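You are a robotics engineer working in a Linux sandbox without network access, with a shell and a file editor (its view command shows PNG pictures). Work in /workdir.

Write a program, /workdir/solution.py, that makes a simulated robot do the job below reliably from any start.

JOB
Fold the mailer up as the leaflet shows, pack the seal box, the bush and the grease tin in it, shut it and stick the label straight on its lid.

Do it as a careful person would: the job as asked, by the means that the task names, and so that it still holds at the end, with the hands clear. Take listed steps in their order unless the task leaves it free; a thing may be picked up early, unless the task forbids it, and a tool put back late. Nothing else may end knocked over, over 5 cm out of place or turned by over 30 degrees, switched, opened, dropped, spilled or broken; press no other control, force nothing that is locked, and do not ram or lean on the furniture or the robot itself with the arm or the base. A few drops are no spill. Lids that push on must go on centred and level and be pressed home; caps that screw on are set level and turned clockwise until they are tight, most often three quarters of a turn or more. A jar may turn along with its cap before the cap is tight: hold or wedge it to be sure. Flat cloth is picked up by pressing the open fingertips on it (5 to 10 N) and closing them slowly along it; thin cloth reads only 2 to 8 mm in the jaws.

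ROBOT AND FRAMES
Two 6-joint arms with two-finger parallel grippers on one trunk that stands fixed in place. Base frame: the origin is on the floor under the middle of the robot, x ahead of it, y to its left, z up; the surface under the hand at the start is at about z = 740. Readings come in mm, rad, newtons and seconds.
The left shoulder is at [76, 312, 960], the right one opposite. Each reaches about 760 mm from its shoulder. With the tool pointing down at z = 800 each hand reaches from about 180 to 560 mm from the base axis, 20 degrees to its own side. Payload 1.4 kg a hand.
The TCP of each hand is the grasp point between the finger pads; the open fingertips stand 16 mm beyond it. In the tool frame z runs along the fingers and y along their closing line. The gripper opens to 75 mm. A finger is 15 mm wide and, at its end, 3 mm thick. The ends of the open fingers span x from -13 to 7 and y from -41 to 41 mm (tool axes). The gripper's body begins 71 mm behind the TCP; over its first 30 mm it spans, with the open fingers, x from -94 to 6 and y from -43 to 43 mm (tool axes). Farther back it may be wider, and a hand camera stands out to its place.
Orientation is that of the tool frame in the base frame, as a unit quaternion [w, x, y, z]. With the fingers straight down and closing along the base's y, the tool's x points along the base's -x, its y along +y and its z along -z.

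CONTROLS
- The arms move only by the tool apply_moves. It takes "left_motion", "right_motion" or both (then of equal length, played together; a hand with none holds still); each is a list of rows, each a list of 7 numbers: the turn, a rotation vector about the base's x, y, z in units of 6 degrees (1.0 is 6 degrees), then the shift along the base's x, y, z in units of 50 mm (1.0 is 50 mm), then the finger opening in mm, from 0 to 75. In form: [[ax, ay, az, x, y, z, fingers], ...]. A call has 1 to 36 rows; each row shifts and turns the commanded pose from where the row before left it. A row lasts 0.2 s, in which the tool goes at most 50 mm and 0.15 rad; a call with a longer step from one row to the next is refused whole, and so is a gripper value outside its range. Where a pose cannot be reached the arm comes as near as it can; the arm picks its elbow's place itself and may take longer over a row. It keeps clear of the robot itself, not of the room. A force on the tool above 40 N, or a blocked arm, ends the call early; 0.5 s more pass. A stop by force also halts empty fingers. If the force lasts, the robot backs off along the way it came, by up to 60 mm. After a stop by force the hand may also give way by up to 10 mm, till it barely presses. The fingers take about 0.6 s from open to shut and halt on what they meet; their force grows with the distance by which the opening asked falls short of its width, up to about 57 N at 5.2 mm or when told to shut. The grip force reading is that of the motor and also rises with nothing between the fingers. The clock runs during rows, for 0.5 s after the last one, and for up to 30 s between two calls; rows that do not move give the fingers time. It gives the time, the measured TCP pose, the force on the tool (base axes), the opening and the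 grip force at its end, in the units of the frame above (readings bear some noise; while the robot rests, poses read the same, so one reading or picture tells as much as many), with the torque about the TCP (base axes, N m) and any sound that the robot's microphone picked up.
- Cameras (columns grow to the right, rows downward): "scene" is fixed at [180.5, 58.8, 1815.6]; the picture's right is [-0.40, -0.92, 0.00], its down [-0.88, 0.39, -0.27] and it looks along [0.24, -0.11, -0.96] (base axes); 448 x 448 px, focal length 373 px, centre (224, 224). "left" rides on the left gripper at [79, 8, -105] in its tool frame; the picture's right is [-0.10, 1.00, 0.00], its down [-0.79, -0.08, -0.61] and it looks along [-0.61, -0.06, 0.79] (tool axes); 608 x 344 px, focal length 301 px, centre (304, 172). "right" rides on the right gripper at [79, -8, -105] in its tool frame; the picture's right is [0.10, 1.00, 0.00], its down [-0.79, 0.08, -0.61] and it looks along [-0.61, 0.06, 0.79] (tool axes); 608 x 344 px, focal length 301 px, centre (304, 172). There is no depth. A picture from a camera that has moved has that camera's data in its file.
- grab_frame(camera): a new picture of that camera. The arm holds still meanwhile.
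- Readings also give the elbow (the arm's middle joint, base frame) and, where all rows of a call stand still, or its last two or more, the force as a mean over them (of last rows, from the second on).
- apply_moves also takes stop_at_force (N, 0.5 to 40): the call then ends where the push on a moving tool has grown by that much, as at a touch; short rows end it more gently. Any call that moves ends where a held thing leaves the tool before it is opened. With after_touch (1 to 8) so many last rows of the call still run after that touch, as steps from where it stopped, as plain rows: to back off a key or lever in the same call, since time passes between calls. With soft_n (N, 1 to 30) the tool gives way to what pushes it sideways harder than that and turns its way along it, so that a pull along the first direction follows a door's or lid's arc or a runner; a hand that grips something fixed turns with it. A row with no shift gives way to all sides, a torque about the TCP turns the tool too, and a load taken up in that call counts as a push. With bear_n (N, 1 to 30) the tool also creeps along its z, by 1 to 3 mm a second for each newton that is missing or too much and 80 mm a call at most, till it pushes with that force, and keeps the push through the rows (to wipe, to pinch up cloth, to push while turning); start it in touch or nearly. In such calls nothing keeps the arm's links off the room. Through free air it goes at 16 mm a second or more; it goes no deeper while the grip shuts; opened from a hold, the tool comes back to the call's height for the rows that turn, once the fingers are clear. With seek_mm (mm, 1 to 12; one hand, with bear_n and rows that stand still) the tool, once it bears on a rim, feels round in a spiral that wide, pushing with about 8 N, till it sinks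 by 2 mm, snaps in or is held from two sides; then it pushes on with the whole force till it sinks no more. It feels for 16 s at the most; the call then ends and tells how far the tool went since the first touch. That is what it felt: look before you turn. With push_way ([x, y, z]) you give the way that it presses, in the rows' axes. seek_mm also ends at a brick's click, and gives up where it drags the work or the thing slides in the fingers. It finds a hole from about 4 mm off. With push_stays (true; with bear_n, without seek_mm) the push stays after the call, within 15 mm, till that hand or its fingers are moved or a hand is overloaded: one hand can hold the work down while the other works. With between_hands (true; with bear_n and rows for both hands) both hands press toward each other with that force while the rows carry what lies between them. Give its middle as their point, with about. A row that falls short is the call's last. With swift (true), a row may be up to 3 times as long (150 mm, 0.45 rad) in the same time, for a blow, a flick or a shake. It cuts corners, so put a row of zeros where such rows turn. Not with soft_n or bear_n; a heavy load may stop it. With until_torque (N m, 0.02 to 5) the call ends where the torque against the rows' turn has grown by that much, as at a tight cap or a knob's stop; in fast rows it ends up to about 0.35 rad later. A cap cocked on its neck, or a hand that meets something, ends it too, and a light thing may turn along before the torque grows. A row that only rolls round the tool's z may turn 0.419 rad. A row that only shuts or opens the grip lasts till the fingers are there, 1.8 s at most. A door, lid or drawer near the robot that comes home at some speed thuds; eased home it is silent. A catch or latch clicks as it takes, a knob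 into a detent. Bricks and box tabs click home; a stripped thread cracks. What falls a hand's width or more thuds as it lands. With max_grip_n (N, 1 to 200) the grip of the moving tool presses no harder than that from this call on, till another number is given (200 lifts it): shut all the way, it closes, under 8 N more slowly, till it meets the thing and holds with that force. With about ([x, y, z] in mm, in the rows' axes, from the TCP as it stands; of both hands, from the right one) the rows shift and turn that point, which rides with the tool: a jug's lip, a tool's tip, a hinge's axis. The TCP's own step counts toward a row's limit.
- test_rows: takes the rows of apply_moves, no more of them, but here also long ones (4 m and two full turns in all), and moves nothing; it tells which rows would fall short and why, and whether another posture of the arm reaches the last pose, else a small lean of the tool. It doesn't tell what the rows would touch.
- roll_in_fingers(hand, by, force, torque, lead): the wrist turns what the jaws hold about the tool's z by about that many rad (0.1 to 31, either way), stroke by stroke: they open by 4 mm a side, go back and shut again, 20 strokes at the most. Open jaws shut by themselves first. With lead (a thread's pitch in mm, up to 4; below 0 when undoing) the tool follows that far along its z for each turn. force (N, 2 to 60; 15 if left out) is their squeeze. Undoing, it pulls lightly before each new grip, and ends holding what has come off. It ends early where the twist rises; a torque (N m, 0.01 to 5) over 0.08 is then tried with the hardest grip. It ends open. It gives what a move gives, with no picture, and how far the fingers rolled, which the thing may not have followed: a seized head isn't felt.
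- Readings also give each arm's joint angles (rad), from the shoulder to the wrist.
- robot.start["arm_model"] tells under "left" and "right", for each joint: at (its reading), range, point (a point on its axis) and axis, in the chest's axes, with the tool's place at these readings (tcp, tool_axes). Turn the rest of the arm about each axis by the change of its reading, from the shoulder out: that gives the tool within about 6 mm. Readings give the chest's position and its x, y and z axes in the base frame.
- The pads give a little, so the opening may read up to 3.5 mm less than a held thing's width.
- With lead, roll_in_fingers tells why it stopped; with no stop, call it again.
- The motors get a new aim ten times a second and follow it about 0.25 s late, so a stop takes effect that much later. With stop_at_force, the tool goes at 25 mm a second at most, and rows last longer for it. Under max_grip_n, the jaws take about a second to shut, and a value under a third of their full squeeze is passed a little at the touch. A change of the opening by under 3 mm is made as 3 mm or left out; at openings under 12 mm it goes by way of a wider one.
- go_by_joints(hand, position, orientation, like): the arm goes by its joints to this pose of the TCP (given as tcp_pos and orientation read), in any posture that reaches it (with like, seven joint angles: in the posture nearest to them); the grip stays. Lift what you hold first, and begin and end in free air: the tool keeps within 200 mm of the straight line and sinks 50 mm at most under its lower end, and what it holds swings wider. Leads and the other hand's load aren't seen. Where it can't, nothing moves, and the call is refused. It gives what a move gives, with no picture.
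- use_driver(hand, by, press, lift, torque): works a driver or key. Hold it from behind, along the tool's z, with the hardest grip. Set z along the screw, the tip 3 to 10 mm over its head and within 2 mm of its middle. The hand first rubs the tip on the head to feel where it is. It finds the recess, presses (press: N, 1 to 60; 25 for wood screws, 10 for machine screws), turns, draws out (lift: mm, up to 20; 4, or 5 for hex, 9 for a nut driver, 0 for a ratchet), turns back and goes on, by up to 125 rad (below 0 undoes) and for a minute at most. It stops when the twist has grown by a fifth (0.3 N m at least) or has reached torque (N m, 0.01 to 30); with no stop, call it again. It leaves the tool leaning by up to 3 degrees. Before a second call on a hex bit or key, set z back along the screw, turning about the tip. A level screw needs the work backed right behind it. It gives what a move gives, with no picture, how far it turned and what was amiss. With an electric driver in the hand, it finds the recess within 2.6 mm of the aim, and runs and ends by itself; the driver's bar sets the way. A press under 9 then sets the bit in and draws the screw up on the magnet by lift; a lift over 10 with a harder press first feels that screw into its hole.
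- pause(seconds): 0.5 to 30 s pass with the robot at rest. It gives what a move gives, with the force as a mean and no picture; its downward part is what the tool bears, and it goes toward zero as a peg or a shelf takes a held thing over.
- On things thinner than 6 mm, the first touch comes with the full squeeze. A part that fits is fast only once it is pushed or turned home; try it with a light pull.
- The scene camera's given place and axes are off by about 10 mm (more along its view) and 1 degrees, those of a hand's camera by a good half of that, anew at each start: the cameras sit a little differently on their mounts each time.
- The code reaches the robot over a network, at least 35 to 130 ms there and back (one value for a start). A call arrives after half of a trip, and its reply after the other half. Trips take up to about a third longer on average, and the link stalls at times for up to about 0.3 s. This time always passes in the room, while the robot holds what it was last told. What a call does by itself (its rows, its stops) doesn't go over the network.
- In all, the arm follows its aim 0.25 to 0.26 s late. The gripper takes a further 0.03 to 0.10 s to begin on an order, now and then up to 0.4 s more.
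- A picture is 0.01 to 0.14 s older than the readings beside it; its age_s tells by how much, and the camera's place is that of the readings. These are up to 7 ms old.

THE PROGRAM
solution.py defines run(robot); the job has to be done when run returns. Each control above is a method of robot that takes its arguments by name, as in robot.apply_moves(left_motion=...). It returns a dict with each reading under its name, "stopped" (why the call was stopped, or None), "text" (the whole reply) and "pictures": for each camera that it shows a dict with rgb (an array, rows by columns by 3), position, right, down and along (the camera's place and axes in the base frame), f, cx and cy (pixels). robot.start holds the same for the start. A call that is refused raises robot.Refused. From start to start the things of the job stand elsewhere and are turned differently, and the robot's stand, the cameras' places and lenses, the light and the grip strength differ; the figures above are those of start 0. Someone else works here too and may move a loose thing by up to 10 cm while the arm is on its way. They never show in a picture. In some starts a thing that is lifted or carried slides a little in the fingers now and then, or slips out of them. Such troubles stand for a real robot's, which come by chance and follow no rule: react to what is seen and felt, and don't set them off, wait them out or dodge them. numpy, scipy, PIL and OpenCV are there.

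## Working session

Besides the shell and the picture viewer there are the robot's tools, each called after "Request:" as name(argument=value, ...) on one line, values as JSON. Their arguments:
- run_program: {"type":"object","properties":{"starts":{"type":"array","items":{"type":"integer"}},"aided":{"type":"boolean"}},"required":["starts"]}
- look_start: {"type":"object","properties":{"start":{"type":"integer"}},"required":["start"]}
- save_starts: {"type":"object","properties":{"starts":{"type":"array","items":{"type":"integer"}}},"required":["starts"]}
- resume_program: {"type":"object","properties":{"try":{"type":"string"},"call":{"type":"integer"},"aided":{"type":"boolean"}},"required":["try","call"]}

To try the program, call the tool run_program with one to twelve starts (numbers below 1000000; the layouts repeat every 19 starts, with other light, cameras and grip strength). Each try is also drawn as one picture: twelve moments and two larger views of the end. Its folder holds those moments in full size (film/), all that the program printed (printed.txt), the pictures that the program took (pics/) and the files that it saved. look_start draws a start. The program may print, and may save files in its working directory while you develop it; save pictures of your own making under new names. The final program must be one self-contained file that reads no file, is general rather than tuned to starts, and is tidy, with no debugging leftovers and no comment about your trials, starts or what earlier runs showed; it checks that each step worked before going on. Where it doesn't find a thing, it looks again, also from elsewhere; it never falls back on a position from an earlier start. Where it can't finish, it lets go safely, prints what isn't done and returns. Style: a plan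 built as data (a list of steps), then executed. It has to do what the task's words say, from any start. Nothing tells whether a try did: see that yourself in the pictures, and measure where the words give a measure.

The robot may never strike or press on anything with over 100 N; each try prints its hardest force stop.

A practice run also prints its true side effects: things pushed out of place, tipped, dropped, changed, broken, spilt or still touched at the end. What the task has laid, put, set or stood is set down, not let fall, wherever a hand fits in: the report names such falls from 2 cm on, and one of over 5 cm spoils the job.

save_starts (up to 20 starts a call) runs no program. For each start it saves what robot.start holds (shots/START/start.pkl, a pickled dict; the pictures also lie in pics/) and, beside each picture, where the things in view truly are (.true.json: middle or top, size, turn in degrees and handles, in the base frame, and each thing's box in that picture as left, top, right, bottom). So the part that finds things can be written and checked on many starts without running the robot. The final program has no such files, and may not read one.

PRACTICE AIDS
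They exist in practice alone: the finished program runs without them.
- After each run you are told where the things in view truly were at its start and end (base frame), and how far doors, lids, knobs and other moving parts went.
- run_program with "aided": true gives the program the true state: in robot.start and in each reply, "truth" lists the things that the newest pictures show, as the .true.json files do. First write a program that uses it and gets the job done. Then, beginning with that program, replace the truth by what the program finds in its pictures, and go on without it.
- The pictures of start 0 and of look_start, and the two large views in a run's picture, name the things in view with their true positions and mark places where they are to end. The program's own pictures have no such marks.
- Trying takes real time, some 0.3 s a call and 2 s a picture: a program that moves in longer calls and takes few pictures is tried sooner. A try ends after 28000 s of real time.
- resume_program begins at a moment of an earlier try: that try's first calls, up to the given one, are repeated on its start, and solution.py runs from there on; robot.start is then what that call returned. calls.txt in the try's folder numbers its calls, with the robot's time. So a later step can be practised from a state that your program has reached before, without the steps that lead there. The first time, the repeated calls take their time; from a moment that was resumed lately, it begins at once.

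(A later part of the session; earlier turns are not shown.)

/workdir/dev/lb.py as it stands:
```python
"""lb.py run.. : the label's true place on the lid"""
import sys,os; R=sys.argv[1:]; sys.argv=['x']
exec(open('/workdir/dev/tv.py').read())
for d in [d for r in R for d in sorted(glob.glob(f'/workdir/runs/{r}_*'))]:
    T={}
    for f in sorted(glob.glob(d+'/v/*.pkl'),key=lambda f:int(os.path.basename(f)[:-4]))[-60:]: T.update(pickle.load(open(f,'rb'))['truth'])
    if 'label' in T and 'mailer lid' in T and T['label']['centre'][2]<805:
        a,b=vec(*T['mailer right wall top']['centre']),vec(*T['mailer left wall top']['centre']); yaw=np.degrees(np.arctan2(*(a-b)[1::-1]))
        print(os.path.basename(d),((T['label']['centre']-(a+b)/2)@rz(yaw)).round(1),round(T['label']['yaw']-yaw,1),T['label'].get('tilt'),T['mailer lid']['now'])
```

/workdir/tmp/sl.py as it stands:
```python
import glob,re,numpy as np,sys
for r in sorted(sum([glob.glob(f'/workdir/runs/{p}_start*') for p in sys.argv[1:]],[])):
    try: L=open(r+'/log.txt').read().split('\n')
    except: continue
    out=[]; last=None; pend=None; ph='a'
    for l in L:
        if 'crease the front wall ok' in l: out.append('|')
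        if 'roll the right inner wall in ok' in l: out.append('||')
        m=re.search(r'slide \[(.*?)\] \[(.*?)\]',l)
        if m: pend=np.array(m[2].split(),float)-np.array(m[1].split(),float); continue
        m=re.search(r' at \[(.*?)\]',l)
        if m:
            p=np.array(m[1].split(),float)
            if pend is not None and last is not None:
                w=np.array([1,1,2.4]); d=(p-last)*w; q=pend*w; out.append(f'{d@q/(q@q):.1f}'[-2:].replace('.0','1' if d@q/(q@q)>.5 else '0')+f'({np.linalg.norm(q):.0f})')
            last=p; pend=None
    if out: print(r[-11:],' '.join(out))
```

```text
truly, at the start (base frame, mm): mailer middle [314.0, 4.0, 741.0], turned -100.0 degrees; seal box middle [361.0, 394.0, 748.0], turned -27.0 degrees; mailer inside top [318.0, 4.0, 743.0], turned -100.0 degrees; bush middle [467.0, 337.0, 749.0], turned 114.0 degrees; grease tin middle [440.0, 246.0, 749.0], turned -110.0 degrees; mailer right outer wall middle [293.0, -114.0, 741.0], turned to -0.0 degrees (shut 90.0, open 0.0); mailer right front ear middle [214.0, -91.0, 741.0], turned to -0.0 degrees (shut 90.0, open 0.0); mailer right wall top middle [287.0, -147.0, 741.0], turned to 0.0 degrees (shut 90.0, open 0.0); mailer left inner wall middle [346.0, 187.0, 741.0], turned to 0.0 degrees (shut 90.0, open 0.0); mailer front wall middle [232.0, 19.0, 741.0], turned to 0.0 degrees (shut 90.0, open 0.0); mailer right inner wall middle [282.0, -178.0, 741.0], turned to 0.0 degrees (shut 90.0, open 0.0); mailer right back ear middle [376.0, -119.0, 741.0], turned to 0.0 degrees (shut 90.0, open 0.0); mailer left wall top middle [340.0, 156.0, 741.0], turned to 0.0 degrees (shut 90.0, open 0.0); mailer back wall middle [396.0, -10.0, 741.0], turned to -0.0 degrees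 (shut 90.0, open 0.0); mailer left outer wall middle [335.0, 123.0, 741.0], turned to -0.0 degrees (shut 90.0, open 0.0); mailer left front ear middle [252.0, 128.0, 741.0], turned to -0.0 degrees (shut 90.0, open 0.0)
truly, at the end (base frame, mm): label middle [440.0, 114.0, 800.0], turned -73.0 degrees; mailer left wall top middle [411.0, 216.0, 801.0], turned to 80.9 degrees (shut 90.0, open 0.0); mailer left outer wall middle [410.0, 219.0, 771.0], turned to 89.6 degrees (shut 90.0, open 0.0); mailer left inner wall middle [412.0, 212.0, 773.0], turned to 98.3 degrees (shut 90.0, open 0.0); mailer left lid wing middle [414.0, 207.0, 777.0], turned to 93.4 degrees (shut 90.0, open 0.0); mailer lid middle [433.0, 131.0, 798.0], turned to 91.5 degrees (shut 90.0, open 0.0); mailer front wall middle [380.0, 117.0, 771.0], turned to 89.4 degrees (shut 90.0, open 0.0); mailer tuck flap middle [383.0, 118.0, 770.0], turned to 88.1 degrees (shut 90.0, open 0.0); label feeder middle [543.0, -261.0, 777.0], turned -125.0 degrees; mailer back wall middle [484.0, 144.0, 771.0], turned to 91.1 degrees (shut 90.0, open 0.0); mailer right wall top middle [454.0, 46.0, 801.0], turned to 79.8 degrees (shut 90.0, open 0.0); mailer right inner wall middle [454.0, 50.0, 773.0], turned to 99.4 degrees (shut 90.0, open 0.0); mailer right outer wall middle [455.0, 43.0, 771.0], turned to 89.6 degrees (shut 90.0, open 0.0)
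truly, parts that move: mailer right outer wall turns from 90 (shut) to 0 (open) degrees: -0 at the start, -0.1 to 90.7 on the way, 89.6 at the end; mailer right front ear turns from 90 (shut) to 0 (open) degrees: -0 at the start, -0 to 164.9 on the way, 90 at the end; mailer right wall top turns from 90 (shut) to 0 (open) degrees: 0 at the start, -0.3 to 92.7 on the way, 79.8 at the end; mailer left inner wall turns from 90 (shut) to 0 (open) degrees: 0 at the start, 0 to 110.6 on the way, 98.3 at the end; mailer front wall turns from 90 (shut) to 0 (open) degrees: 0 at the start, 0 to 121.7 on the way, 89.4 at the end; mailer right inner wall turns from 90 (shut) to 0 (open) degrees: 0 at the start, 0 to 111.1 on the way, 99.4 at the end; mailer right back ear turns from 90 (shut) to 0 (open) degrees: 0 at the start, -6.7 to 172 on the way, 89.8 at the end; mailer left wall top turns from 90 (shut) to 0 (open) degrees: 0 at the start, -0.1 to 98.3 on the way, 80.9 at the end

start 78: the program ran to its end; ended at 1389 s after 724 calls; force stops 0; side effects: none; picture: runs/111_start78/film.png
truly, at the start (base frame, mm): mailer middle [431.0, 134.0, 741.0], turned -86.0 degrees; seal box middle [308.0, 402.0, 748.0], turned -155.0 degrees; mailer inside top [435.0, 135.0, 743.0], turned -86.0 degrees; bush middle [572.0, 328.0, 749.0], turned 164.0 degrees; grease tin middle [525.0, 404.0, 749.0], turned -95.0 degrees; label middle [466.0, -234.0, 815.0], turned -88.0 degrees; mailer right front ear middle [357.0, 18.0, 741.0], turned to -0.0 degrees (shut 90.0, open 0.0); mailer front wall middle [348.0, 128.0, 741.0], turned to 0.0 degrees (shut 90.0, open 0.0); mailer right outer wall middle [440.0, 14.0, 741.0], turned to -0.0 degrees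 (shut 90.0, open 0.0); mailer right wall top middle [442.0, -19.0, 741.0], turned to 0.0 degrees (shut 90.0, open 0.0); mailer left front ear middle [341.0, 239.0, 741.0], turned to -0.0 degrees (shut 90.0, open 0.0); mailer right inner wall middle [445.0, -51.0, 741.0], turned to 0.0 degrees (shut 90.0, open 0.0); mailer left wall top middle [420.0, 287.0, 741.0], turned to 0.0 degrees (shut 90.0, open 0.0); mailer left outer wall middle [422.0, 255.0, 741.0], turned to -0.0 degrees (shut 90.0, open 0.0); mailer left inner wall middle [417.0, 320.0, 741.0], turned to 0.0 degrees (shut 90.0, open 0.0); mailer right back ear middle [521.0, 30.0, 741.0], turned to 0.0 degrees (shut 90.0, open 0.0)
truly, at the end (base frame, mm): label middle [435.0, 76.0, 800.0], turned -76.0 degrees; mailer left wall top middle [410.0, 178.0, 801.0], turned to 82.8 degrees (shut 90.0, open 0.0); mailer left outer wall middle [410.0, 181.0, 771.0], turned to 89.6 degrees (shut 90.0, open 0.0); mailer left inner wall middle [411.0, 174.0, 772.0], turned to 96.5 degrees (shut 90.0, open 0.0); mailer left lid wing middle [413.0, 170.0, 777.0], turned to 91.0 degrees (shut 90.0, open 0.0); label feeder middle [503.0, -233.0, 777.0], turned -88.0 degrees; mailer lid middle [431.0, 93.0, 798.0], turned to 91.5 degrees (shut 90.0, open 0.0); mailer front wall middle [378.0, 80.0, 771.0], turned to 89.4 degrees (shut 90.0, open 0.0); mailer tuck flap middle [381.0, 81.0, 770.0], turned to 88.1 degrees (shut 90.0, open 0.0); mailer back wall middle [483.0, 105.0, 771.0], turned to 91.0 degrees (shut 90.0, open 0.0); mailer right wall top middle [451.0, 7.0, 801.0], turned to 82.3 degrees (shut 90.0, open 0.0); mailer right inner wall middle [450.0, 11.0, 772.0], turned to 96.9 degrees (shut 90.0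, open 0.0); mailer right outer wall middle [452.0, 4.0, 771.0], turned to 89.6 degrees (shut 90.0, open 0.0)
truly, parts that move: mailer right front ear turns from 90 (shut) to 0 (open) degrees: -0 at the start, -0 to 164.2 on the way, 89.5 at the end; mailer front wall turns from 90 (shut) to 0 (open) degrees: 0 at the start, 0 to 121.1 on the way, 89.4 at the end; mailer right outer wall turns from 90 (shut) to 0 (open) degrees: -0 at the start, -0 to 90.7 on the way, 89.6 at the end; mailer right wall top turns from 90 (shut) to 0 (open) degrees: 0 at the start, -0.2 to 96.6 on the way, 82.3 at the end; mailer left front ear turns from 90 (shut) to 0 (open) degrees: -0 at the start, -0 to 164.4 on the way, 89.5 at the end; mailer right inner wall turns from 90 (shut) to 0 (open) degrees: 0 at the start, 0 to 106.7 on the way, 96.9 at the end; mailer left wall top turns from 90 (shut) to 0 (open) degrees: 0 at the start, 0 to 98.1 on the way, 82.8 at the end; mailer left outer wall turns from 90 (shut) to 0 (open) degrees: -0 at the start, -0 to 90.6 on the way, 89.6 at the end

start 82: the program ran to its end; ended at 1966 s after 960 calls; force stops 0; side effects: none; picture: runs/111_start82/film.png
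truly, at the start (base frame, mm): mailer middle [253.0, -95.0, 741.0], turned -60.0 degrees; seal box middle [448.0, 298.0, 748.0], turned 79.0 degrees; mailer inside top [257.0, -93.0, 743.0], turned -60.0 degrees; bush middle [199.0, 301.0, 749.0], turned -67.0 degrees; grease tin middle [327.0, 217.0, 749.0], turned -26.0 degrees; label middle [356.0, -367.0, 815.0], turned -59.0 degrees; mailer back wall middle [326.0, -53.0, 741.0], turned to -0.0 degrees (shut 90.0, open 0.0); mailer right back ear middle [380.0, -151.0, 741.0], turned to 0.0 degrees (shut 90.0, open 0.0); mailer right outer wall middle [313.0, -199.0, 741.0], turned to -0.0 degrees (shut 90.0, open 0.0); mailer right wall top middle [329.0, -228.0, 741.0], turned to 0.0 degrees (shut 90.0, open 0.0); mailer front wall middle [181.0, -136.0, 741.0], turned to 0.0 degrees (shut 90.0, open 0.0); mailer right front ear middle [237.0, -232.0, 741.0], turned to -0.0 degrees (shut 90.0, open 0.0); mailer lid middle [397.0, -13.0, 741.0], turned to -0.0 degrees (shut 90.0, open 0.0); mailer right lid wing middle [447.0, -100.0, 741.0], turned to 0.0 degrees (shut 90.0, open 0.0); mailer right inner wall middle [345.0, -256.0, 741.0], turned to 0.0 degrees (shut 90.0, open 0.0); mailer left back ear middle [270.0, 43.0, 741.0], turned to 0.0 degrees (shut 90.0, open 0.0)
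truly, at the end (base frame, mm): mailer middle [462.0, 80.0, 741.0], turned -97.0 degrees; seal box middle [462.0, 44.0, 751.0], turned -9.0 degrees; mailer inside top [465.0, 80.0, 743.0], turned -97.0 degrees; bush middle [199.0, 301.0, 749.0], turned -67.0 degrees; grease tin middle [482.0, 113.0, 752.0], turned -137.0 degrees; label middle [356.0, -367.0, 815.0], turned -59.0 degrees; label feeder middle [388.0, -348.0, 777.0], turned -59.0 degrees; mailer left wall top middle [473.0, 167.0, 801.0], turned to 82.0 degrees (shut 90.0, open 0.0); mailer left lid wing middle [530.0, 173.0, 853.0], turned to -1.7 degrees (shut 90.0, open 0.0); mailer left outer wall middle [473.0, 171.0, 771.0], turned to 89.6 degrees (shut 90.0, open 0.0); mailer left inner wall middle [472.0, 164.0, 772.0], turned to 97.3 degrees (shut 90.0, open 0.0); mailer front wall middle [408.0, 87.0, 771.0], turned to 89.4 degrees (shut 90.0, open 0.0); mailer tuck flap middle [518.0, 73.0, 931.0], turned to -0.9 degrees (shut 90.0, open 0.0); mailer lid middle [516.0, 73.0, 853.0], turned to -0.5 degrees (shut 90.0, open 0.0); mailer back wall middle [515.0, 73.0, 771.0], turned to 89.6 degrees (shut 90.0, open 0.0); mailer right front ear middle [420.0, -3.0, 770.0], turned to 89.5 degrees (shut 90.0, open 0.0)
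truly, parts that move: mailer back wall turns from 90 (shut) to 0 (open) degrees: -0 at the start, -0 to 138.8 on the way, 89.6 at the end; mailer right back ear turns from 90 (shut) to 0 (open) degrees: 0 at the start, -6.3 to 172 on the way, 89.5 at the end; mailer right outer wall turns from 90 (shut) to 0 (open) degrees: -0 at the start, -0 to 90.7 on the way, 89.6 at the end; mailer right wall top turns from 90 (shut) to 0 (open) degrees: 0 at the start, -0.3 to 90.4 on the way, 79.7 at the end; mailer front wall turns from 90 (shut) to 0 (open) degrees: 0 at the start, 0 to 123.1 on the way, 89.4 at the end; mailer right front ear turns from 90 (shut) to 0 (open) degrees: -0 at the start, -0 to 162.5 on the way, 89.5 at the end; mailer lid turns from 90 (shut) to 0 (open) degrees: -0 at the start, -1.1 to 6.4 on the way, -0.5 at the end; mailer right lid wing turns from 90 (shut) to 0 (open) degrees: 0 at the start, -1.2 to 0 on the way, -1.1 at the end

start 86: the program ran to its end; ended at 1590 s after 815 calls; force stops 1, the hardest at 40 N; side effects: none; picture: runs/111_start86/film.png
truly, at the start (base frame, mm): mailer middle [411.0, 151.0, 741.0], turned -111.0 degrees; seal box middle [616.0, 418.0, 748.0], turned -124.0 degrees; mailer inside top [414.0, 150.0, 743.0], turned -111.0 degrees; bush middle [393.0, 392.0, 749.0], turned -103.0 degrees; grease tin middle [584.0, 314.0, 749.0], turned -34.0 degrees; label middle [434.0, -323.0, 815.0], turned -68.0 degrees; mailer right front ear middle [294.0, 76.0, 741.0], turned to -0.0 degrees (shut 90.0, open 0.0); mailer right inner wall middle [345.0, -22.0, 741.0], turned to 0.0 degrees (shut 90.0, open 0.0); mailer right wall top middle [356.0, 8.0, 741.0], turned to 0.0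 degrees (shut 90.0, open 0.0); mailer right outer wall middle [368.0, 39.0, 741.0], turned to -0.0 degrees (shut 90.0, open 0.0); mailer left front ear middle [373.0, 284.0, 741.0], turned to -0.0 degrees (shut 90.0, open 0.0); mailer right back ear middle [448.0, 18.0, 741.0], turned to 0.0 degrees (shut 90.0, open 0.0); mailer front wall middle [333.0, 181.0, 741.0], turned to 0.0 degrees (shut 90.0, open 0.0); mailer left wall top middle [465.0, 295.0, 741.0], turned to 0.0 degrees (shut 90.0, open 0.0); mailer left outer wall middle [453.0, 264.0, 741.0], turned to -0.0 degrees (shut 90.0, open 0.0); mailer left inner wall middle [476.0, 325.0, 741.0], turned to 0.0 degrees (shut 90.0, open 0.0)
truly, at the end (base frame, mm): label middle [448.0, 59.0, 800.0], turned -78.0 degrees; label feeder middle [469.0, -309.0, 777.0], turned -68.0 degrees; mailer left wall top middle [428.0, 160.0, 801.0], turned to 81.9 degrees (shut 90.0, open 0.0); mailer left outer wall middle [427.0, 163.0, 771.0], turned to 89.6 degrees (shut 90.0, open 0.0); mailer left inner wall middle [429.0, 156.0, 772.0], turned to 97.4 degrees (shut 90.0, open 0.0); mailer left lid wing middle [431.0, 150.0, 777.0], turned to 94.5 degrees (shut 90.0, open 0.0); mailer lid middle [448.0, 74.0, 798.0], turned to 91.5 degrees (shut 90.0, open 0.0); mailer front wall middle [394.0, 62.0, 771.0], turned to 89.4 degrees (shut 90.0, open 0.0); mailer tuck flap middle [397.0, 63.0, 770.0], turned to 88.1 degrees (shut 90.0, open 0.0); mailer back wall middle [500.0, 86.0, 771.0], turned to 91.0 degrees (shut 90.0, open 0.0); mailer right wall top middle [467.0, -11.0, 801.0], turned to 79.7 degrees (shut 90.0, open 0.0); mailer right outer wall middle [467.0, -15.0, 771.0], turned to 89.6 degrees (shut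 90.0, open 0.0)
truly, parts that move: mailer right front ear turns from 90 (shut) to 0 (open) degrees: -0 at the start, -0 to 161.6 on the way, 89.5 at the end; mailer right inner wall turns from 90 (shut) to 0 (open) degrees: 0 at the start, 0 to 109.7 on the way, 99.5 at the end; mailer right wall top turns from 90 (shut) to 0 (open) degrees: 0 at the start, -0.1 to 89.8 on the way, 79.7 at the end; mailer right outer wall turns from 90 (shut) to 0 (open) degrees: -0 at the start, -0 to 90.7 on the way, 89.6 at the end; mailer left front ear turns from 90 (shut) to 0 (open) degrees: -0 at the start, -0 to 162.2 on the way, 89.5 at the end; mailer right back ear turns from 90 (shut) to 0 (open) degrees: 0 at the start, -4.4 to 166 on the way, 89.5 at the end; mailer front wall turns from 90 (shut) to 0 (open) degrees: 0 at the start, 0 to 119.6 on the way, 89.4 at the end; mailer left wall top turns from 90 (shut) to 0 (open) degrees: 0 at the start, -0.2 to 98 on the way, 81.9 at the end

start 87: the program ran to its end; ended at 1651 s after 837 calls; force stops 0; side effects: none; picture: runs/111_start87/film.png
truly, at the start (base frame, mm): mailer middle [315.0, -137.0, 741.0], turned -127.0 degrees; seal box middle [242.0, 83.0, 748.0], turned -127.0 degrees; mailer inside top [319.0, -140.0, 743.0], turned -127.0 degrees; bush middle [480.0, 334.0, 749.0], turned -163.0 degrees; grease tin middle [254.0, 175.0, 749.0], turned 35.0 degrees; label middle [412.0, -445.0, 815.0], turned -55.0 degrees; mailer left front ear middle [317.0, 1.0, 741.0], turned to -0.0 degrees (shut 90.0, open 0.0); mailer front wall middle [249.0, -87.0, 741.0], turned to 0.0 degrees (shut 90.0, open 0.0); mailer back wall middle [382.0, -188.0, 741.0], turned to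 -0.0 degrees (shut 90.0, open 0.0); mailer right outer wall middle [242.0, -233.0, 741.0], turned to -0.0 degrees (shut 90.0, open 0.0); mailer left inner wall middle [428.0, 11.0, 741.0], turned to 0.0 degrees (shut 90.0, open 0.0); mailer right front ear middle [183.0, -176.0, 741.0], turned to -0.0 degrees (shut 90.0, open 0.0); mailer left wall top middle [408.0, -15.0, 741.0], turned to 0.0 degrees (shut 90.0, open 0.0); mailer right back ear middle [314.0, -275.0, 741.0], turned to 0.0 degrees (shut 90.0, open 0.0); mailer right wall top middle [223.0, -259.0, 741.0], turned to 0.0 degrees (shut 90.0, open 0.0); mailer left outer wall middle [388.0, -41.0, 741.0], turned to -0.0 degrees (shut 90.0, open 0.0)
truly, at the end (base frame, mm): label middle [435.0, -37.0, 800.0], turned -77.0 degrees; label feeder middle [443.0, -423.0, 777.0], turned -55.0 degrees; mailer right wall top middle [457.0, -108.0, 801.0], turned to 80.1 degrees (shut 90.0, open 0.0); mailer right outer wall middle [458.0, -112.0, 771.0], turned to 89.6 degrees (shut 90.0, open 0.0); mailer right inner wall middle [456.0, -105.0, 773.0], turned to 99.1 degrees (shut 90.0, open 0.0); mailer right lid wing middle [456.0, -99.0, 777.0], turned to 93.3 degrees (shut 90.0, open 0.0); mailer left wall top middle [415.0, 62.0, 801.0], turned to 82.6 degrees (shut 90.0, open 0.0); mailer left outer wall middle [414.0, 65.0, 771.0], turned to 89.6 degrees (shut 90.0, open 0.0); mailer left inner wall middle [416.0, 58.0, 772.0], turned to 96.6 degrees (shut 90.0, open 0.0); mailer left lid wing middle [418.0, 53.0, 777.0], turned to 92.5 degrees (shut 90.0, open 0.0); mailer front wall middle [383.0, -36.0, 771.0], turned to 89.4 degrees (shut 90.0, open 0.0); mailer tuck flap middle [386.0, -36.0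, 770.0], turned to 88.1 degrees (shut 90.0, open 0.0); mailer lid middle [437.0, -23.0, 798.0], turned to 91.5 degrees (shut 90.0, open 0.0); mailer back wall middle [488.0, -10.0, 771.0], turned to 91.0 degrees (shut 90.0, open 0.0)
truly, parts that move: mailer left front ear turns from 90 (shut) to 0 (open) degrees: -0 at the start, -0 to 165.2 on the way, 89.5 at the end; mailer front wall turns from 90 (shut) to 0 (open) degrees: 0 at the start, 0 to 121.6 on the way, 89.4 at the end; mailer back wall turns from 90 (shut) to 0 (open) degrees: -0 at the start, -0 to 140.4 on the way, 91 at the end; mailer right outer wall turns from 90 (shut) to 0 (open) degrees: -0 at the start, -0 to 90.7 on the way, 89.6 at the end; mailer left inner wall turns from 90 (shut) to 0 (open) degrees: 0 at the start, -0.4 to 108.1 on the way, 96.6 at the end; mailer right front ear turns from 90 (shut) to 0 (open) degrees: -0 at the start, -0 to 166.4 on the way, 89.5 at the end; mailer left wall top turns from 90 (shut) to 0 (open) degrees: 0 at the start, -0.4 to 98 on the way, 82.6 at the end; mailer right back ear turns from 90 (shut) to 0 (open) degrees: 0 at the start, -8.8 to 172 on the way, 89.5 at the end

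start 90: the program ran to its end; ended at 1445 s after 744 calls; force stops 1, the hardest at 40 N; side effects: none; picture: runs/111_start90/film.png
truly, at the start (base frame, mm): mailer middle [286.0, -100.0, 741.0], turned -92.0 degrees; seal box middle [438.0, 207.0, 748.0], turned 50.0 degrees; mailer inside top [290.0, -100.0, 743.0], turned -92.0 degrees; bush middle [397.0, 126.0, 749.0], turned 22.0 degrees; grease tin middle [444.0, 299.0, 749.0], turned 107.0 degrees; label middle [319.0, -447.0, 815.0], turned -61.0 degrees; mailer back wall middle [370.0, -103.0, 741.0], turned to -0.0 degrees (shut 90.0, open 0.0); mailer front wall middle [203.0, -97.0, 741.0], turned to 0.0 degrees (shut 90.0, open 0.0); mailer right outer wall middle [282.0, -220.0, 741.0], turned to -0.0 degrees (shut 90.0, open 0.0); mailer right back ear middle [365.0, -214.0, 741.0], turned to 0.0 degrees (shut 90.0, open 0.0); mailer left outer wall middle [290.0, 21.0, 741.0], turned to -0.0 degrees (shut 90.0, open 0.0); mailer left back ear middle [372.0, 8.0, 741.0], turned to 0.0 degrees (shut 90.0, open 0.0); mailer lid middle [452.0, -105.0, 741.0], turned to -0.0 degrees (shut 90.0, open 0.0); mailer right wall top middle [281.0, -253.0, 741.0], turned to 0.0 degrees (shut 90.0, open 0.0); mailer right front ear middle [200.0, -208.0, 741.0], turned to -0.0 degrees (shut 90.0, open 0.0); mailer left wall top middle [292.0, 53.0, 741.0], turned to 0.0 degrees (shut 90.0, open 0.0)
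truly, at the end (base frame, mm): label middle [439.0, 58.0, 800.0], turned -77.0 degrees; label feeder middle [352.0, -429.0, 777.0], turned -61.0 degrees; mailer left wall top middle [418.0, 160.0, 801.0], turned to 82.9 degrees (shut 90.0, open 0.0); mailer left outer wall middle [417.0, 163.0, 771.0], turned to 89.6 degrees (shut 90.0, open 0.0); mailer left inner wall middle [419.0, 156.0, 772.0], turned to 96.4 degrees (shut 90.0, open 0.0); mailer left lid wing middle [421.0, 152.0, 777.0], turned to 92.0 degrees (shut 90.0, open 0.0); mailer lid middle [439.0, 75.0, 798.0], turned to 91.5 degrees (shut 90.0, open 0.0); mailer front wall middle [385.0, 62.0, 771.0], turned to 89.4 degrees (shut 90.0, open 0.0); mailer tuck flap middle [388.0, 63.0, 770.0], turned to 88.1 degrees (shut 90.0, open 0.0); mailer back wall middle [490.0, 87.0, 771.0], turned to 91.0 degrees (shut 90.0, open 0.0); mailer right wall top middle [458.0, -11.0, 801.0], turned to 83.1 degrees (shut 90.0, open 0.0); mailer right outer wall middle [459.0, -14.0, 771.0], turned to 89.6 degrees (shut 90.0, open 0.0); mailer right inner wall middle [457.0, -7.0, 772.0], turned to 96.2 degrees (shut 90.0, open 0.0)
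truly, parts that move: mailer back wall turns from 90 (shut) to 0 (open) degrees: -0 at the start, -0 to 140.1 on the way, 91 at the end; mailer front wall turns from 90 (shut) to 0 (open) degrees: 0 at the start, 0 to 123.1 on the way, 89.4 at the end; mailer right outer wall turns from 90 (shut) to 0 (open) degrees: -0 at the start, -0 to 90.6 on the way, 89.6 at the end; mailer right back ear turns from 90 (shut) to 0 (open) degrees: 0 at the start, -8.2 to 172 on the way, 89.5 at the end; mailer left outer wall turns from 90 (shut) to 0 (open) degrees: -0 at the start, -0 to 90.7 on the way, 89.6 at the end; mailer left back ear turns from 90 (shut) to 0 (open) degrees: 0 at the start, -8.2 to 171 on the way, 89.5 at the end; mailer lid turns from 90 (shut) to 0 (open) degrees: -0 at the start, -38.4 to 91.5 on the way, 91.5 at the end; mailer right wall top turns from 90 (shut) to 0 (open) degrees: 0 at the start, -0.1 to 98.1 on the way, 83.1 at the end

start 91: the program ran to its end; ended at 1691 s after 877 calls; force stops 0; side effects: none; picture: runs/111_start91/film.png
truly, at the start (base frame, mm): mailer middle [341.0, 0.0, 741.0], turned -103.0 degrees; seal box middle [256.0, 249.0, 748.0], turned 165.0 degrees; mailer inside top [345.0, -1.0, 743.0], turned -103.0 degrees; bush middle [334.0, 325.0, 749.0], turned -108.0 degrees; grease tin middle [504.0, 175.0, 749.0], turned 29.0 degrees; label middle [420.0, -254.0, 815.0], turned -114.0 degrees; mailer left inner wall middle [382.0, 181.0, 741.0], turned to 0.0 degrees (shut 90.0, open 0.0); mailer front wall middle [260.0, 19.0, 741.0], turned to 0.0 degrees (shut 90.0, open 0.0); mailer left wall top middle [375.0, 150.0, 741.0], turned to 0.0 degrees (shut 90.0, open 0.0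); mailer right front ear middle [236.0, -90.0, 741.0], turned to -0.0 degrees (shut 90.0, open 0.0); mailer left front ear middle [285.0, 127.0, 741.0], turned to -0.0 degrees (shut 90.0, open 0.0); mailer right outer wall middle [315.0, -117.0, 741.0], turned to -0.0 degrees (shut 90.0, open 0.0); mailer left outer wall middle [367.0, 118.0, 741.0], turned to -0.0 degrees (shut 90.0, open 0.0); mailer right wall top middle [307.0, -149.0, 741.0], turned to 0.0 degrees (shut 90.0, open 0.0); mailer right inner wall middle [300.0, -181.0, 741.0], turned to 0.0 degrees (shut 90.0, open 0.0); mailer back wall middle [423.0, -18.0, 741.0], turned to -0.0 degrees (shut 90.0, open 0.0)
truly, at the end (base frame, mm): label middle [451.0, 102.0, 800.0], turned -77.0 degrees; mailer left wall top middle [427.0, 201.0, 801.0], turned to 81.6 degrees (shut 90.0, open 0.0); label feeder middle [454.0, -269.0, 777.0], turned -114.0 degrees; mailer left outer wall middle [426.0, 204.0, 771.0], turned to 89.6 degrees (shut 90.0, open 0.0); mailer left inner wall middle [428.0, 197.0, 773.0], turned to 97.6 degrees (shut 90.0, open 0.0); mailer left lid wing middle [430.0, 192.0, 777.0], turned to 93.1 degrees (shut 90.0, open 0.0); mailer lid middle [445.0, 115.0, 798.0], turned to 91.5 degrees (shut 90.0, open 0.0); mailer front wall middle [391.0, 104.0, 771.0], turned to 89.4 degrees (shut 90.0, open 0.0); mailer tuck flap middle [394.0, 105.0, 770.0], turned to 88.1 degrees (shut 90.0, open 0.0); mailer back wall middle [497.0, 126.0, 771.0], turned to 91.0 degrees (shut 90.0, open 0.0); mailer right wall top middle [462.0, 29.0, 801.0], turned to 79.0 degrees (shut 90.0, open 0.0); mailer right inner wall middle [461.0, 33.0, 773.0], turned to 100.1 degrees (shut 90.0, open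 0.0); mailer right outer wall middle [463.0, 26.0, 771.0], turned to 89.6 degrees (shut 90.0, open 0.0)
truly, parts that move: mailer left inner wall turns from 90 (shut) to 0 (open) degrees: 0 at the start, 0 to 107.1 on the way, 97.6 at the end; mailer front wall turns from 90 (shut) to 0 (open) degrees: 0 at the start, 0 to 116.1 on the way, 89.4 at the end; mailer left wall top turns from 90 (shut) to 0 (open) degrees: 0 at the start, -0.2 to 98 on the way, 81.6 at the end; mailer right front ear turns from 90 (shut) to 0 (open) degrees: -0 at the start, -0 to 158.7 on the way, 89.7 at the end; mailer left front ear turns from 90 (shut) to 0 (open) degrees: -0 at the start, -0 to 163.4 on the way, 89.5 at the end; mailer right outer wall turns from 90 (shut) to 0 (open) degrees: -0 at the start, -0 to 91.1 on the way, 89.6 at the end; mailer left outer wall turns from 90 (shut) to 0 (open) degrees: -0 at the start, -0 to 90.4 on the way, 89.6 at the end; mailer right wall top turns from 90 (shut) to 0 (open) degrees: 0 at the start, 0 to 89.3 on the way, 79 at the end

start 92: the program ran to its end; ended at 1453 s after 702 calls; force stops 0; side effects: none; picture: runs/111_start92/film.png
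truly, at the start (base frame, mm): mailer middle [354.0, -152.0, 741.0], turned -96.0 degrees; seal box middle [394.0, 276.0, 748.0], turned -49.0 degrees; mailer inside top [358.0, -152.0, 743.0], turned -96.0 degrees; bush middle [493.0, 115.0, 749.0], turned 159.0 degrees; grease tin middle [631.0, 136.0, 749.0], turned 51.0 degrees; label middle [343.0, -451.0, 815.0], turned -109.0 degrees; mailer front wall middle [271.0, -143.0, 741.0], turned to 0.0 degrees (shut 90.0, open 0.0); mailer back wall middle [437.0, -161.0, 741.0], turned to -0.0 degrees (shut 90.0, open 0.0); mailer right outer wall middle [341.0, -272.0, 741.0], turned to -0.0 degrees (shut 90.0, open 0.0); mailer right front ear middle [260.0, -254.0, 741.0], turned to -0.0 degrees (shut 90.0, open 0.0); mailer right back ear middle [424.0, -271.0, 741.0], turned to 0.0 degrees (shut 90.0, open 0.0); mailer right wall top middle [338.0, -304.0, 741.0], turned to 0.0 degrees (shut 90.0, open 0.0); mailer left outer wall middle [366.0, -32.0, 741.0], turned to -0.0 degrees (shut 90.0, open 0.0); mailer right inner wall middle [334.0, -337.0, 741.0], turned to 0.0 degrees (shut 90.0, open 0.0); mailer left front ear middle [284.0, -33.0, 741.0], turned to -0.0 degrees (shut 90.0, open 0.0); mailer left back ear middle [447.0, -50.0, 741.0], turned to 0.0 degrees (shut 90.0, open 0.0)
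truly, at the end (base frame, mm): mailer middle [482.0, 28.0, 741.0], turned -95.0 degrees; seal box middle [360.0, 399.0, 748.0], turned 26.0 degrees; mailer inside top [486.0, 28.0, 743.0], turned -95.0 degrees; label middle [343.0, -451.0, 815.0], turned -109.0 degrees; label feeder middle [379.0, -464.0, 777.0], turned -109.0 degrees; mailer left front ear middle [441.0, 142.0, 770.0], turned to 14.0 degrees (shut 90.0, open 0.0); mailer left outer wall middle [492.0, 148.0, 743.0], turned to 3.5 degrees (shut 90.0, open 0.0); mailer left lid wing middle [548.0, 124.0, 853.0], turned to -1.5 degrees (shut 90.0, open 0.0); mailer left back ear middle [521.0, 117.0, 770.0], turned to 78.7 degrees (shut 90.0, open 0.0); mailer right wall top middle [474.0, -59.0, 801.0], turned to 79.0 degrees (shut 90.0, open 0.0); mailer right lid wing middle [530.0, -77.0, 853.0], turned to -1.0 degrees (shut 90.0, open 0.0); mailer right front ear middle [442.0, -56.0, 771.0], turned to 89.5 degrees (shut 90.0, open 0.0); mailer right outer wall middle [474.0, -62.0, 771.0], turned to 89.6 degrees (shut 90.0, open 0.0); mailer right inner wall middle [474.0, -55.0, 773.0], turned to 100.2 degrees (shut 90.0, open 0.0); mailer front wall middle [426.0, 33.0, 771.0], turned to 87.1 degrees (shut 90.0, open 0.0); mailer right back ear middle [505.0, -62.0, 770.0], turned to 89.5 degrees (shut 90.0, open 0.0)
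truly, parts that move: mailer front wall turns from 90 (shut) to 0 (open) degrees: 0 at the start, 0 to 118.7 on the way, 87.1 at the end; mailer back wall turns from 90 (shut) to 0 (open) degrees: -0 at the start, -0 to 137.1 on the way, 88.6 at the end; mailer right outer wall turns from 90 (shut) to 0 (open) degrees: -0 at the start, -0 to 90.7 on the way, 89.6 at the end; mailer right front ear turns from 90 (shut) to 0 (open) degrees: -0 at the start, -0 to 170.9 on the way, 89.5 at the end; mailer right back ear turns from 90 (shut) to 0 (open) degrees: 0 at the start, -3.6 to 172 on the way, 89.5 at the end; mailer right wall top turns from 90 (shut) to 0 (open) degrees: 0 at the start, -0.2 to 97.5 on the way, 79 at the end; mailer left outer wall turns from 90 (shut) to 0 (open) degrees: -0 at the start, -0 to 90.5 on the way, 3.5 at the end; mailer right inner wall turns from 90 (shut) to 0 (open) degrees: 0 at the start, 0 to 111.1 on the way, 100.2 at the end

start 93: the program ran to its end; ended at 1524 s after 742 calls; force stops 0; side effects: none; picture: runs/111_start93/film.png
truly, at the start (base frame, mm): mailer middle [281.0, -40.0, 741.0], turned -58.0 degrees; seal box middle [272.0, 205.0, 748.0], turned -20.0 degrees; mailer inside top [285.0, -38.0, 743.0], turned -58.0 degrees; bush middle [360.0, 298.0, 749.0], turned 92.0 degrees; grease tin middle [419.0, 224.0, 749.0], turned 143.0 degrees; label middle [431.0, -315.0, 815.0], turned -60.0 degrees; mailer right outer wall middle [346.0, -142.0, 741.0], turned to -0.0 degrees (shut 90.0, open 0.0); mailer right wall top middle [363.0, -169.0, 741.0], turned to 0.0 degrees (shut 90.0, open 0.0); mailer right back ear middle [410.0, -90.0, 741.0], turned to 0.0 degrees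 (shut 90.0, open 0.0); mailer right front ear middle [271.0, -178.0, 741.0], turned to -0.0 degrees (shut 90.0, open 0.0); mailer left lid wing middle [368.0, 134.0, 741.0], turned to 0.0 degrees (shut 90.0, open 0.0); mailer right inner wall middle [380.0, -197.0, 741.0], turned to 0.0 degrees (shut 90.0, open 0.0); mailer back wall middle [352.0, 5.0, 741.0], turned to -0.0 degrees (shut 90.0, open 0.0); mailer front wall middle [211.0, -84.0, 741.0], turned to 0.0 degrees (shut 90.0, open 0.0); mailer left back ear middle [291.0, 98.0, 741.0], turned to 0.0 degrees (shut 90.0, open 0.0); mailer right lid wing middle [476.0, -37.0, 741.0], turned to 0.0 degrees (shut 90.0, open 0.0)
truly, at the end (base frame, mm): mailer middle [465.0, 120.0, 741.0], turned -88.0 degrees; mailer inside top [469.0, 120.0, 743.0], turned -88.0 degrees; bush middle [558.0, 489.0, 749.0], turned 101.0 degrees; label middle [431.0, -315.0, 815.0], turned -60.0 degrees; label feeder middle [464.0, -296.0, 777.0], turned -60.0 degrees; mailer left inner wall middle [458.0, 302.0, 766.0], turned to -0.9 degrees (shut 90.0, open 0.0); mailer left wall top middle [459.0, 271.0, 756.0], turned to 4.2 degrees (shut 90.0, open 0.0); mailer left front ear middle [430.0, 204.0, 771.0], turned to 93.1 degrees (shut 90.0, open 0.0); mailer left lid wing middle [519.0, 223.0, 853.0], turned to -1.4 degrees (shut 90.0, open 0.0); mailer left outer wall middle [460.0, 239.0, 748.0], turned to 13.4 degrees (shut 90.0, open 0.0); mailer left back ear middle [493.0, 207.0, 770.0], turned to 93.3 degrees (shut 90.0, open 0.0); mailer front wall middle [410.0, 117.0, 771.0], turned to 87.4 degrees (shut 90.0, open 0.0); mailer tuck flap middle [525.0, 122.0, 931.0], turned to -0.6 degrees (shut 90.0, open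 0.0); mailer lid middle [522.0, 122.0, 853.0], turned to -0.4 degrees (shut 90.0, open 0.0); mailer back wall middle [520.0, 122.0, 771.0], turned to 88.6 degrees (shut 90.0, open 0.0); mailer right front ear middle [437.0, 31.0, 771.0], turned to 89.5 degrees (shut 90.0, open 0.0)
truly, parts that move: mailer right outer wall turns from 90 (shut) to 0 (open) degrees: -0 at the start, -0 to 90.8 on the way, 89.6 at the end; mailer right wall top turns from 90 (shut) to 0 (open) degrees: 0 at the start, -0.2 to 94.2 on the way, 80 at the end; mailer right back ear turns from 90 (shut) to 0 (open) degrees: 0 at the start, -6.1 to 172 on the way, 89.5 at the end; mailer right front ear turns from 90 (shut) to 0 (open) degrees: -0 at the start, -0 to 160.5 on the way, 89.5 at the end; mailer left lid wing turns from 90 (shut) to 0 (open) degrees: 0 at the start, -1.5 to 21.1 on the way, -1.4 at the end; mailer right inner wall turns from 90 (shut) to 0 (open) degrees: 0 at the start, 0 to 109 on the way, 99.2 at the end; mailer back wall turns from 90 (shut) to 0 (open) degrees: -0 at the start, -0 to 138.8 on the way, 88.6 at the end; mailer front wall turns from 90 (shut) to 0 (open) degrees: 0 at the start, 0 to 111.3 on the way, 87.4 at the end
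```

```bash
cd /workdir; V='^=.*ok|ready|^off| go \(|aim|aside|click|raised in|detour|watch| slide | at \[(?!.*BAD)|lid fit|label fit' W=170 dev/lg.py 111 82 92 93 | cut -c1-170 | head -220
```

```text
#### 82 
pack bush: bush is not to be got hold of
=583 t=1185 pack bush FAILED
pack bush: bush is not to be got hold of
=663 t=1350 pack bush FAILED
pack bush: bush is not to be got hold of
=733 t=1495 pack bush FAILED
pack bush: bush is not to be got hold of
=803 t=1639 pack bush FAILED
pack bush: bush is not to be got hold of
=886 t=1809 pack bush FAILED
pack bush: bush is not to be got hold of
=953 t=1951 pack bush FAILED
Stopped: 6 tries to pack bush have failed
#### 92 
!! 383 [stopped in row 3 (right hand): held thing left tool
!! 444 [stopped in row 12 (left hand): held thing left tool
!! 453 [stopped in row 8 (left hand): held thing left tool
!! 458 [stopped in row 3 (left hand): held thing left tool
478 at [450 15 -90] err [0 0 0] sh 0.77 fw=/88 bw=/88 lfe=/89 lbe=/94 llw=-2/-2 low=23/37 lwt=57/42 liw=2/54 BAD
=478 t=966 roll left inner wall in FAILED
512 at [451 15 -90] err [1 0 0] sh 0.77 fw=/87 bw=/88 lfe=12/90 lbe=78/78 llw=-2/-2 low=/37 lwt=54/42 liw=1/71 BAD
=512 t=1044 roll left inner wall in FAILED
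546 at [453 15 -90] err [0 0 0] sh 0.78 fw=/87 bw=/88 lfe=9/93 lbe=78/78 llw=-2/-2 low=/37 lwt=54/42 liw=1/66 BAD
=546 t=1122 roll left inner wall in FAILED
559 at [474 22 -95] err [-1 0 0] sh 0.82 lfe=12/93 liw=1/43 BAD
572 at [476 24 -96] err [0 0 0] sh 0.87 lfe=13/95 liw=1/26 BAD
585 at [477 26 -95] err [0 0 0] sh 0.88 lfe=13/97 BAD
628 at [478 27 -95] err [0 1 0] sh 0.79 fw=/87 bw=/88 lfe=8/93 lbe=79/78 llw=-2/-2 low=/37 lwt=56/42 liw=1/66 BAD
=628 t=1281 roll left inner wall in FAILED
662 at [480 28 -95] err [0 0 0] sh 0.77 fw=/87 bw=/88 lfe=9/89 lbe=79/79 llw=-2/-2 low=/37 lwt=56/42 liw=1/66 BAD
=662 t=1360 roll left inner wall in FAILED
696 at [482 28 -95] err [0 0 0] sh 0.76 fw=/87 bw=/89 lfe=14/89 lbe=79/78 llw=-2/-2 low=/37 lwt=56/42 liw=1/67 BAD
=696 t=1439 roll left inner wall in FAILED
Stopped: 6 tries to roll left inner wall in have failed
#### 93 
173 tight l look home 0 10 -21
=382 t=782 raise right outer wall FAILED
!! 444 [stopped in row 4 (right hand): held thing left tool
539 at [460 74 -87] err [-2 -1 0] sh 0.8 fw=/87 bw=/88 lfe=88/84 lbe=93/93 llw=-2/-2 low=24/37 lwt=4/42 liw=-1/66 BAD
=539 t=1069 roll left inner wall in FAILED
573 at [463 75 -86] err [-1 -1 -1] sh 0.8 fw=/87 bw=/88 lfe=91/85 lbe=93/92 llw=-2/-2 low=19/37 lwt=4/42 liw=-1/70 BAD
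=573 t=1148 roll left inner wall in FAILED
607 at [465 75 -86] err [-1 -2 -1] sh 0.78 fw=/87 bw=/88 lfe=83/80 lbe=93/92 llw=-2/-2 low=13/37 lwt=4/42 liw=-1/67 BAD
=607 t=1225 roll left inner wall in FAILED
620 at [449 87 -95] err [-1 -2 0] sh 0.79 lwt=4/42 liw=-1/57 BAD
654 at [453 87 -94] err [-2 0 0] sh 0.81 fw=/87 bw=/88 lfe=94/87 lbe=93/92 llw=-1/-2 low=15/37 lwt=4/42 liw=-1/65 BAD
=654 t=1328 roll left inner wall in FAILED
667 at [461 120 -88] err [-2 -2 0] sh 0.83 low=15/34 lwt=4/42 liw=-1/56 BAD
701 at [462 120 -88] err [-2 -1 0] sh 0.81 fw=/87 bw=/88 lfe=91/90 lbe=93/92 llw=-1/-2 low=/37 lwt=4/42 liw=-1/59 BAD
=701 t=1431 roll left inner wall in FAILED
735 at [465 120 -88] err [-2 -1 0] sh 0.82 fw=/87 bw=/88 lfe=93/89 lbe=93/92 llw=-1/-2 low=13/37 lwt=4/42 liw=-1/59 BAD
=735 t=1509 roll left inner wall in FAILED
Stopped: 6 tries to roll left inner wall in have failed
```

```bash
cd /workdir; python3 dev/lb.py 111; python3 tmp/sl.py 111 | tail -40; wc -l dev/src/*.py
```

```text
111_start60 [21.  -0.4 -1. ] 0.5 3 91.5
111_start64 [19.  1. -1.] 1.2 3 91.5
111_start65 [14.7 -1.1 -1. ] -0.1 3 91.5
111_start69 [18.3  3.1 -1. ] 2.8 3 91.5
111_start78 [17.1  0.5 -1. ] 0.5 3 91.5
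111_start86 [15.2 -3.  -1. ] -0.8 3 91.5
111_start87 [13.4 -4.3 -1. ] -0.9 3 91.5
111_start90 [16.3 -2.8 -1. ] -0.2 3 91.5
111_start91 [14.   3.8 -1. ] 1.5 3 91.5
111_start60 .8(40) .7(114) .8(38) | 1(71) 1(81) 1(85) || 1(27)
111_start64 .7(23) .6(16) .6(71) .9(34) .8(33) | .9(130) .9(82) .9(26) 1(95) || 1(44) 1(88) .9(120)
111_start65 .8(126) .9(25) | 1(94) 1(93) || 1(59) 1(73)
111_start69 .6(41) .7(152) .8(46) | 1(161) 1(92) || 1(118)
111_start78 | .9(45) 1(96) 1(109) 1(108) || 1(30)
111_start82 .8(27) .6(113) .8(45) | .9(52) 1(62) || .8(42) 1(28)
111_start86 .8(67) .8(42) .7(22) | 1(70) 1(105) 1(108) || 1(38)
111_start87 .6(65) .8(29) | 1(86) || .9(32) 1(91)
111_start90 .8(106) .9(26) | 1(77) || 1(36)
111_start91 .8(135) .7(37) .8(79) .9(38) | 1(86) .6(136) .9(58) 1(49) 1(36) || 1(125) 1(41) 1(51)
111_start92 .8(122) .8(115) | .9(33) 1(68) || .9(29) .6(5) .6(2)
111_start93 .9(269) .9(37) .6(93) | .9(22) 1(123) 1(132) || 1(145) .9(31) 1(37)
   336 dev/src/1_arm.py
   440 dev/src/2_see.py
   176 dev/src/2_things.py
   382 dev/src/3_cell.py
   341 dev/src/4_fold.py
   165 dev/src/5_lid.py
   167 dev/src/6_pack.py
   165 dev/src/7_label.py
   235 dev/src/8_place.py
   136 dev/src/9_plan.py
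  2543 total
```

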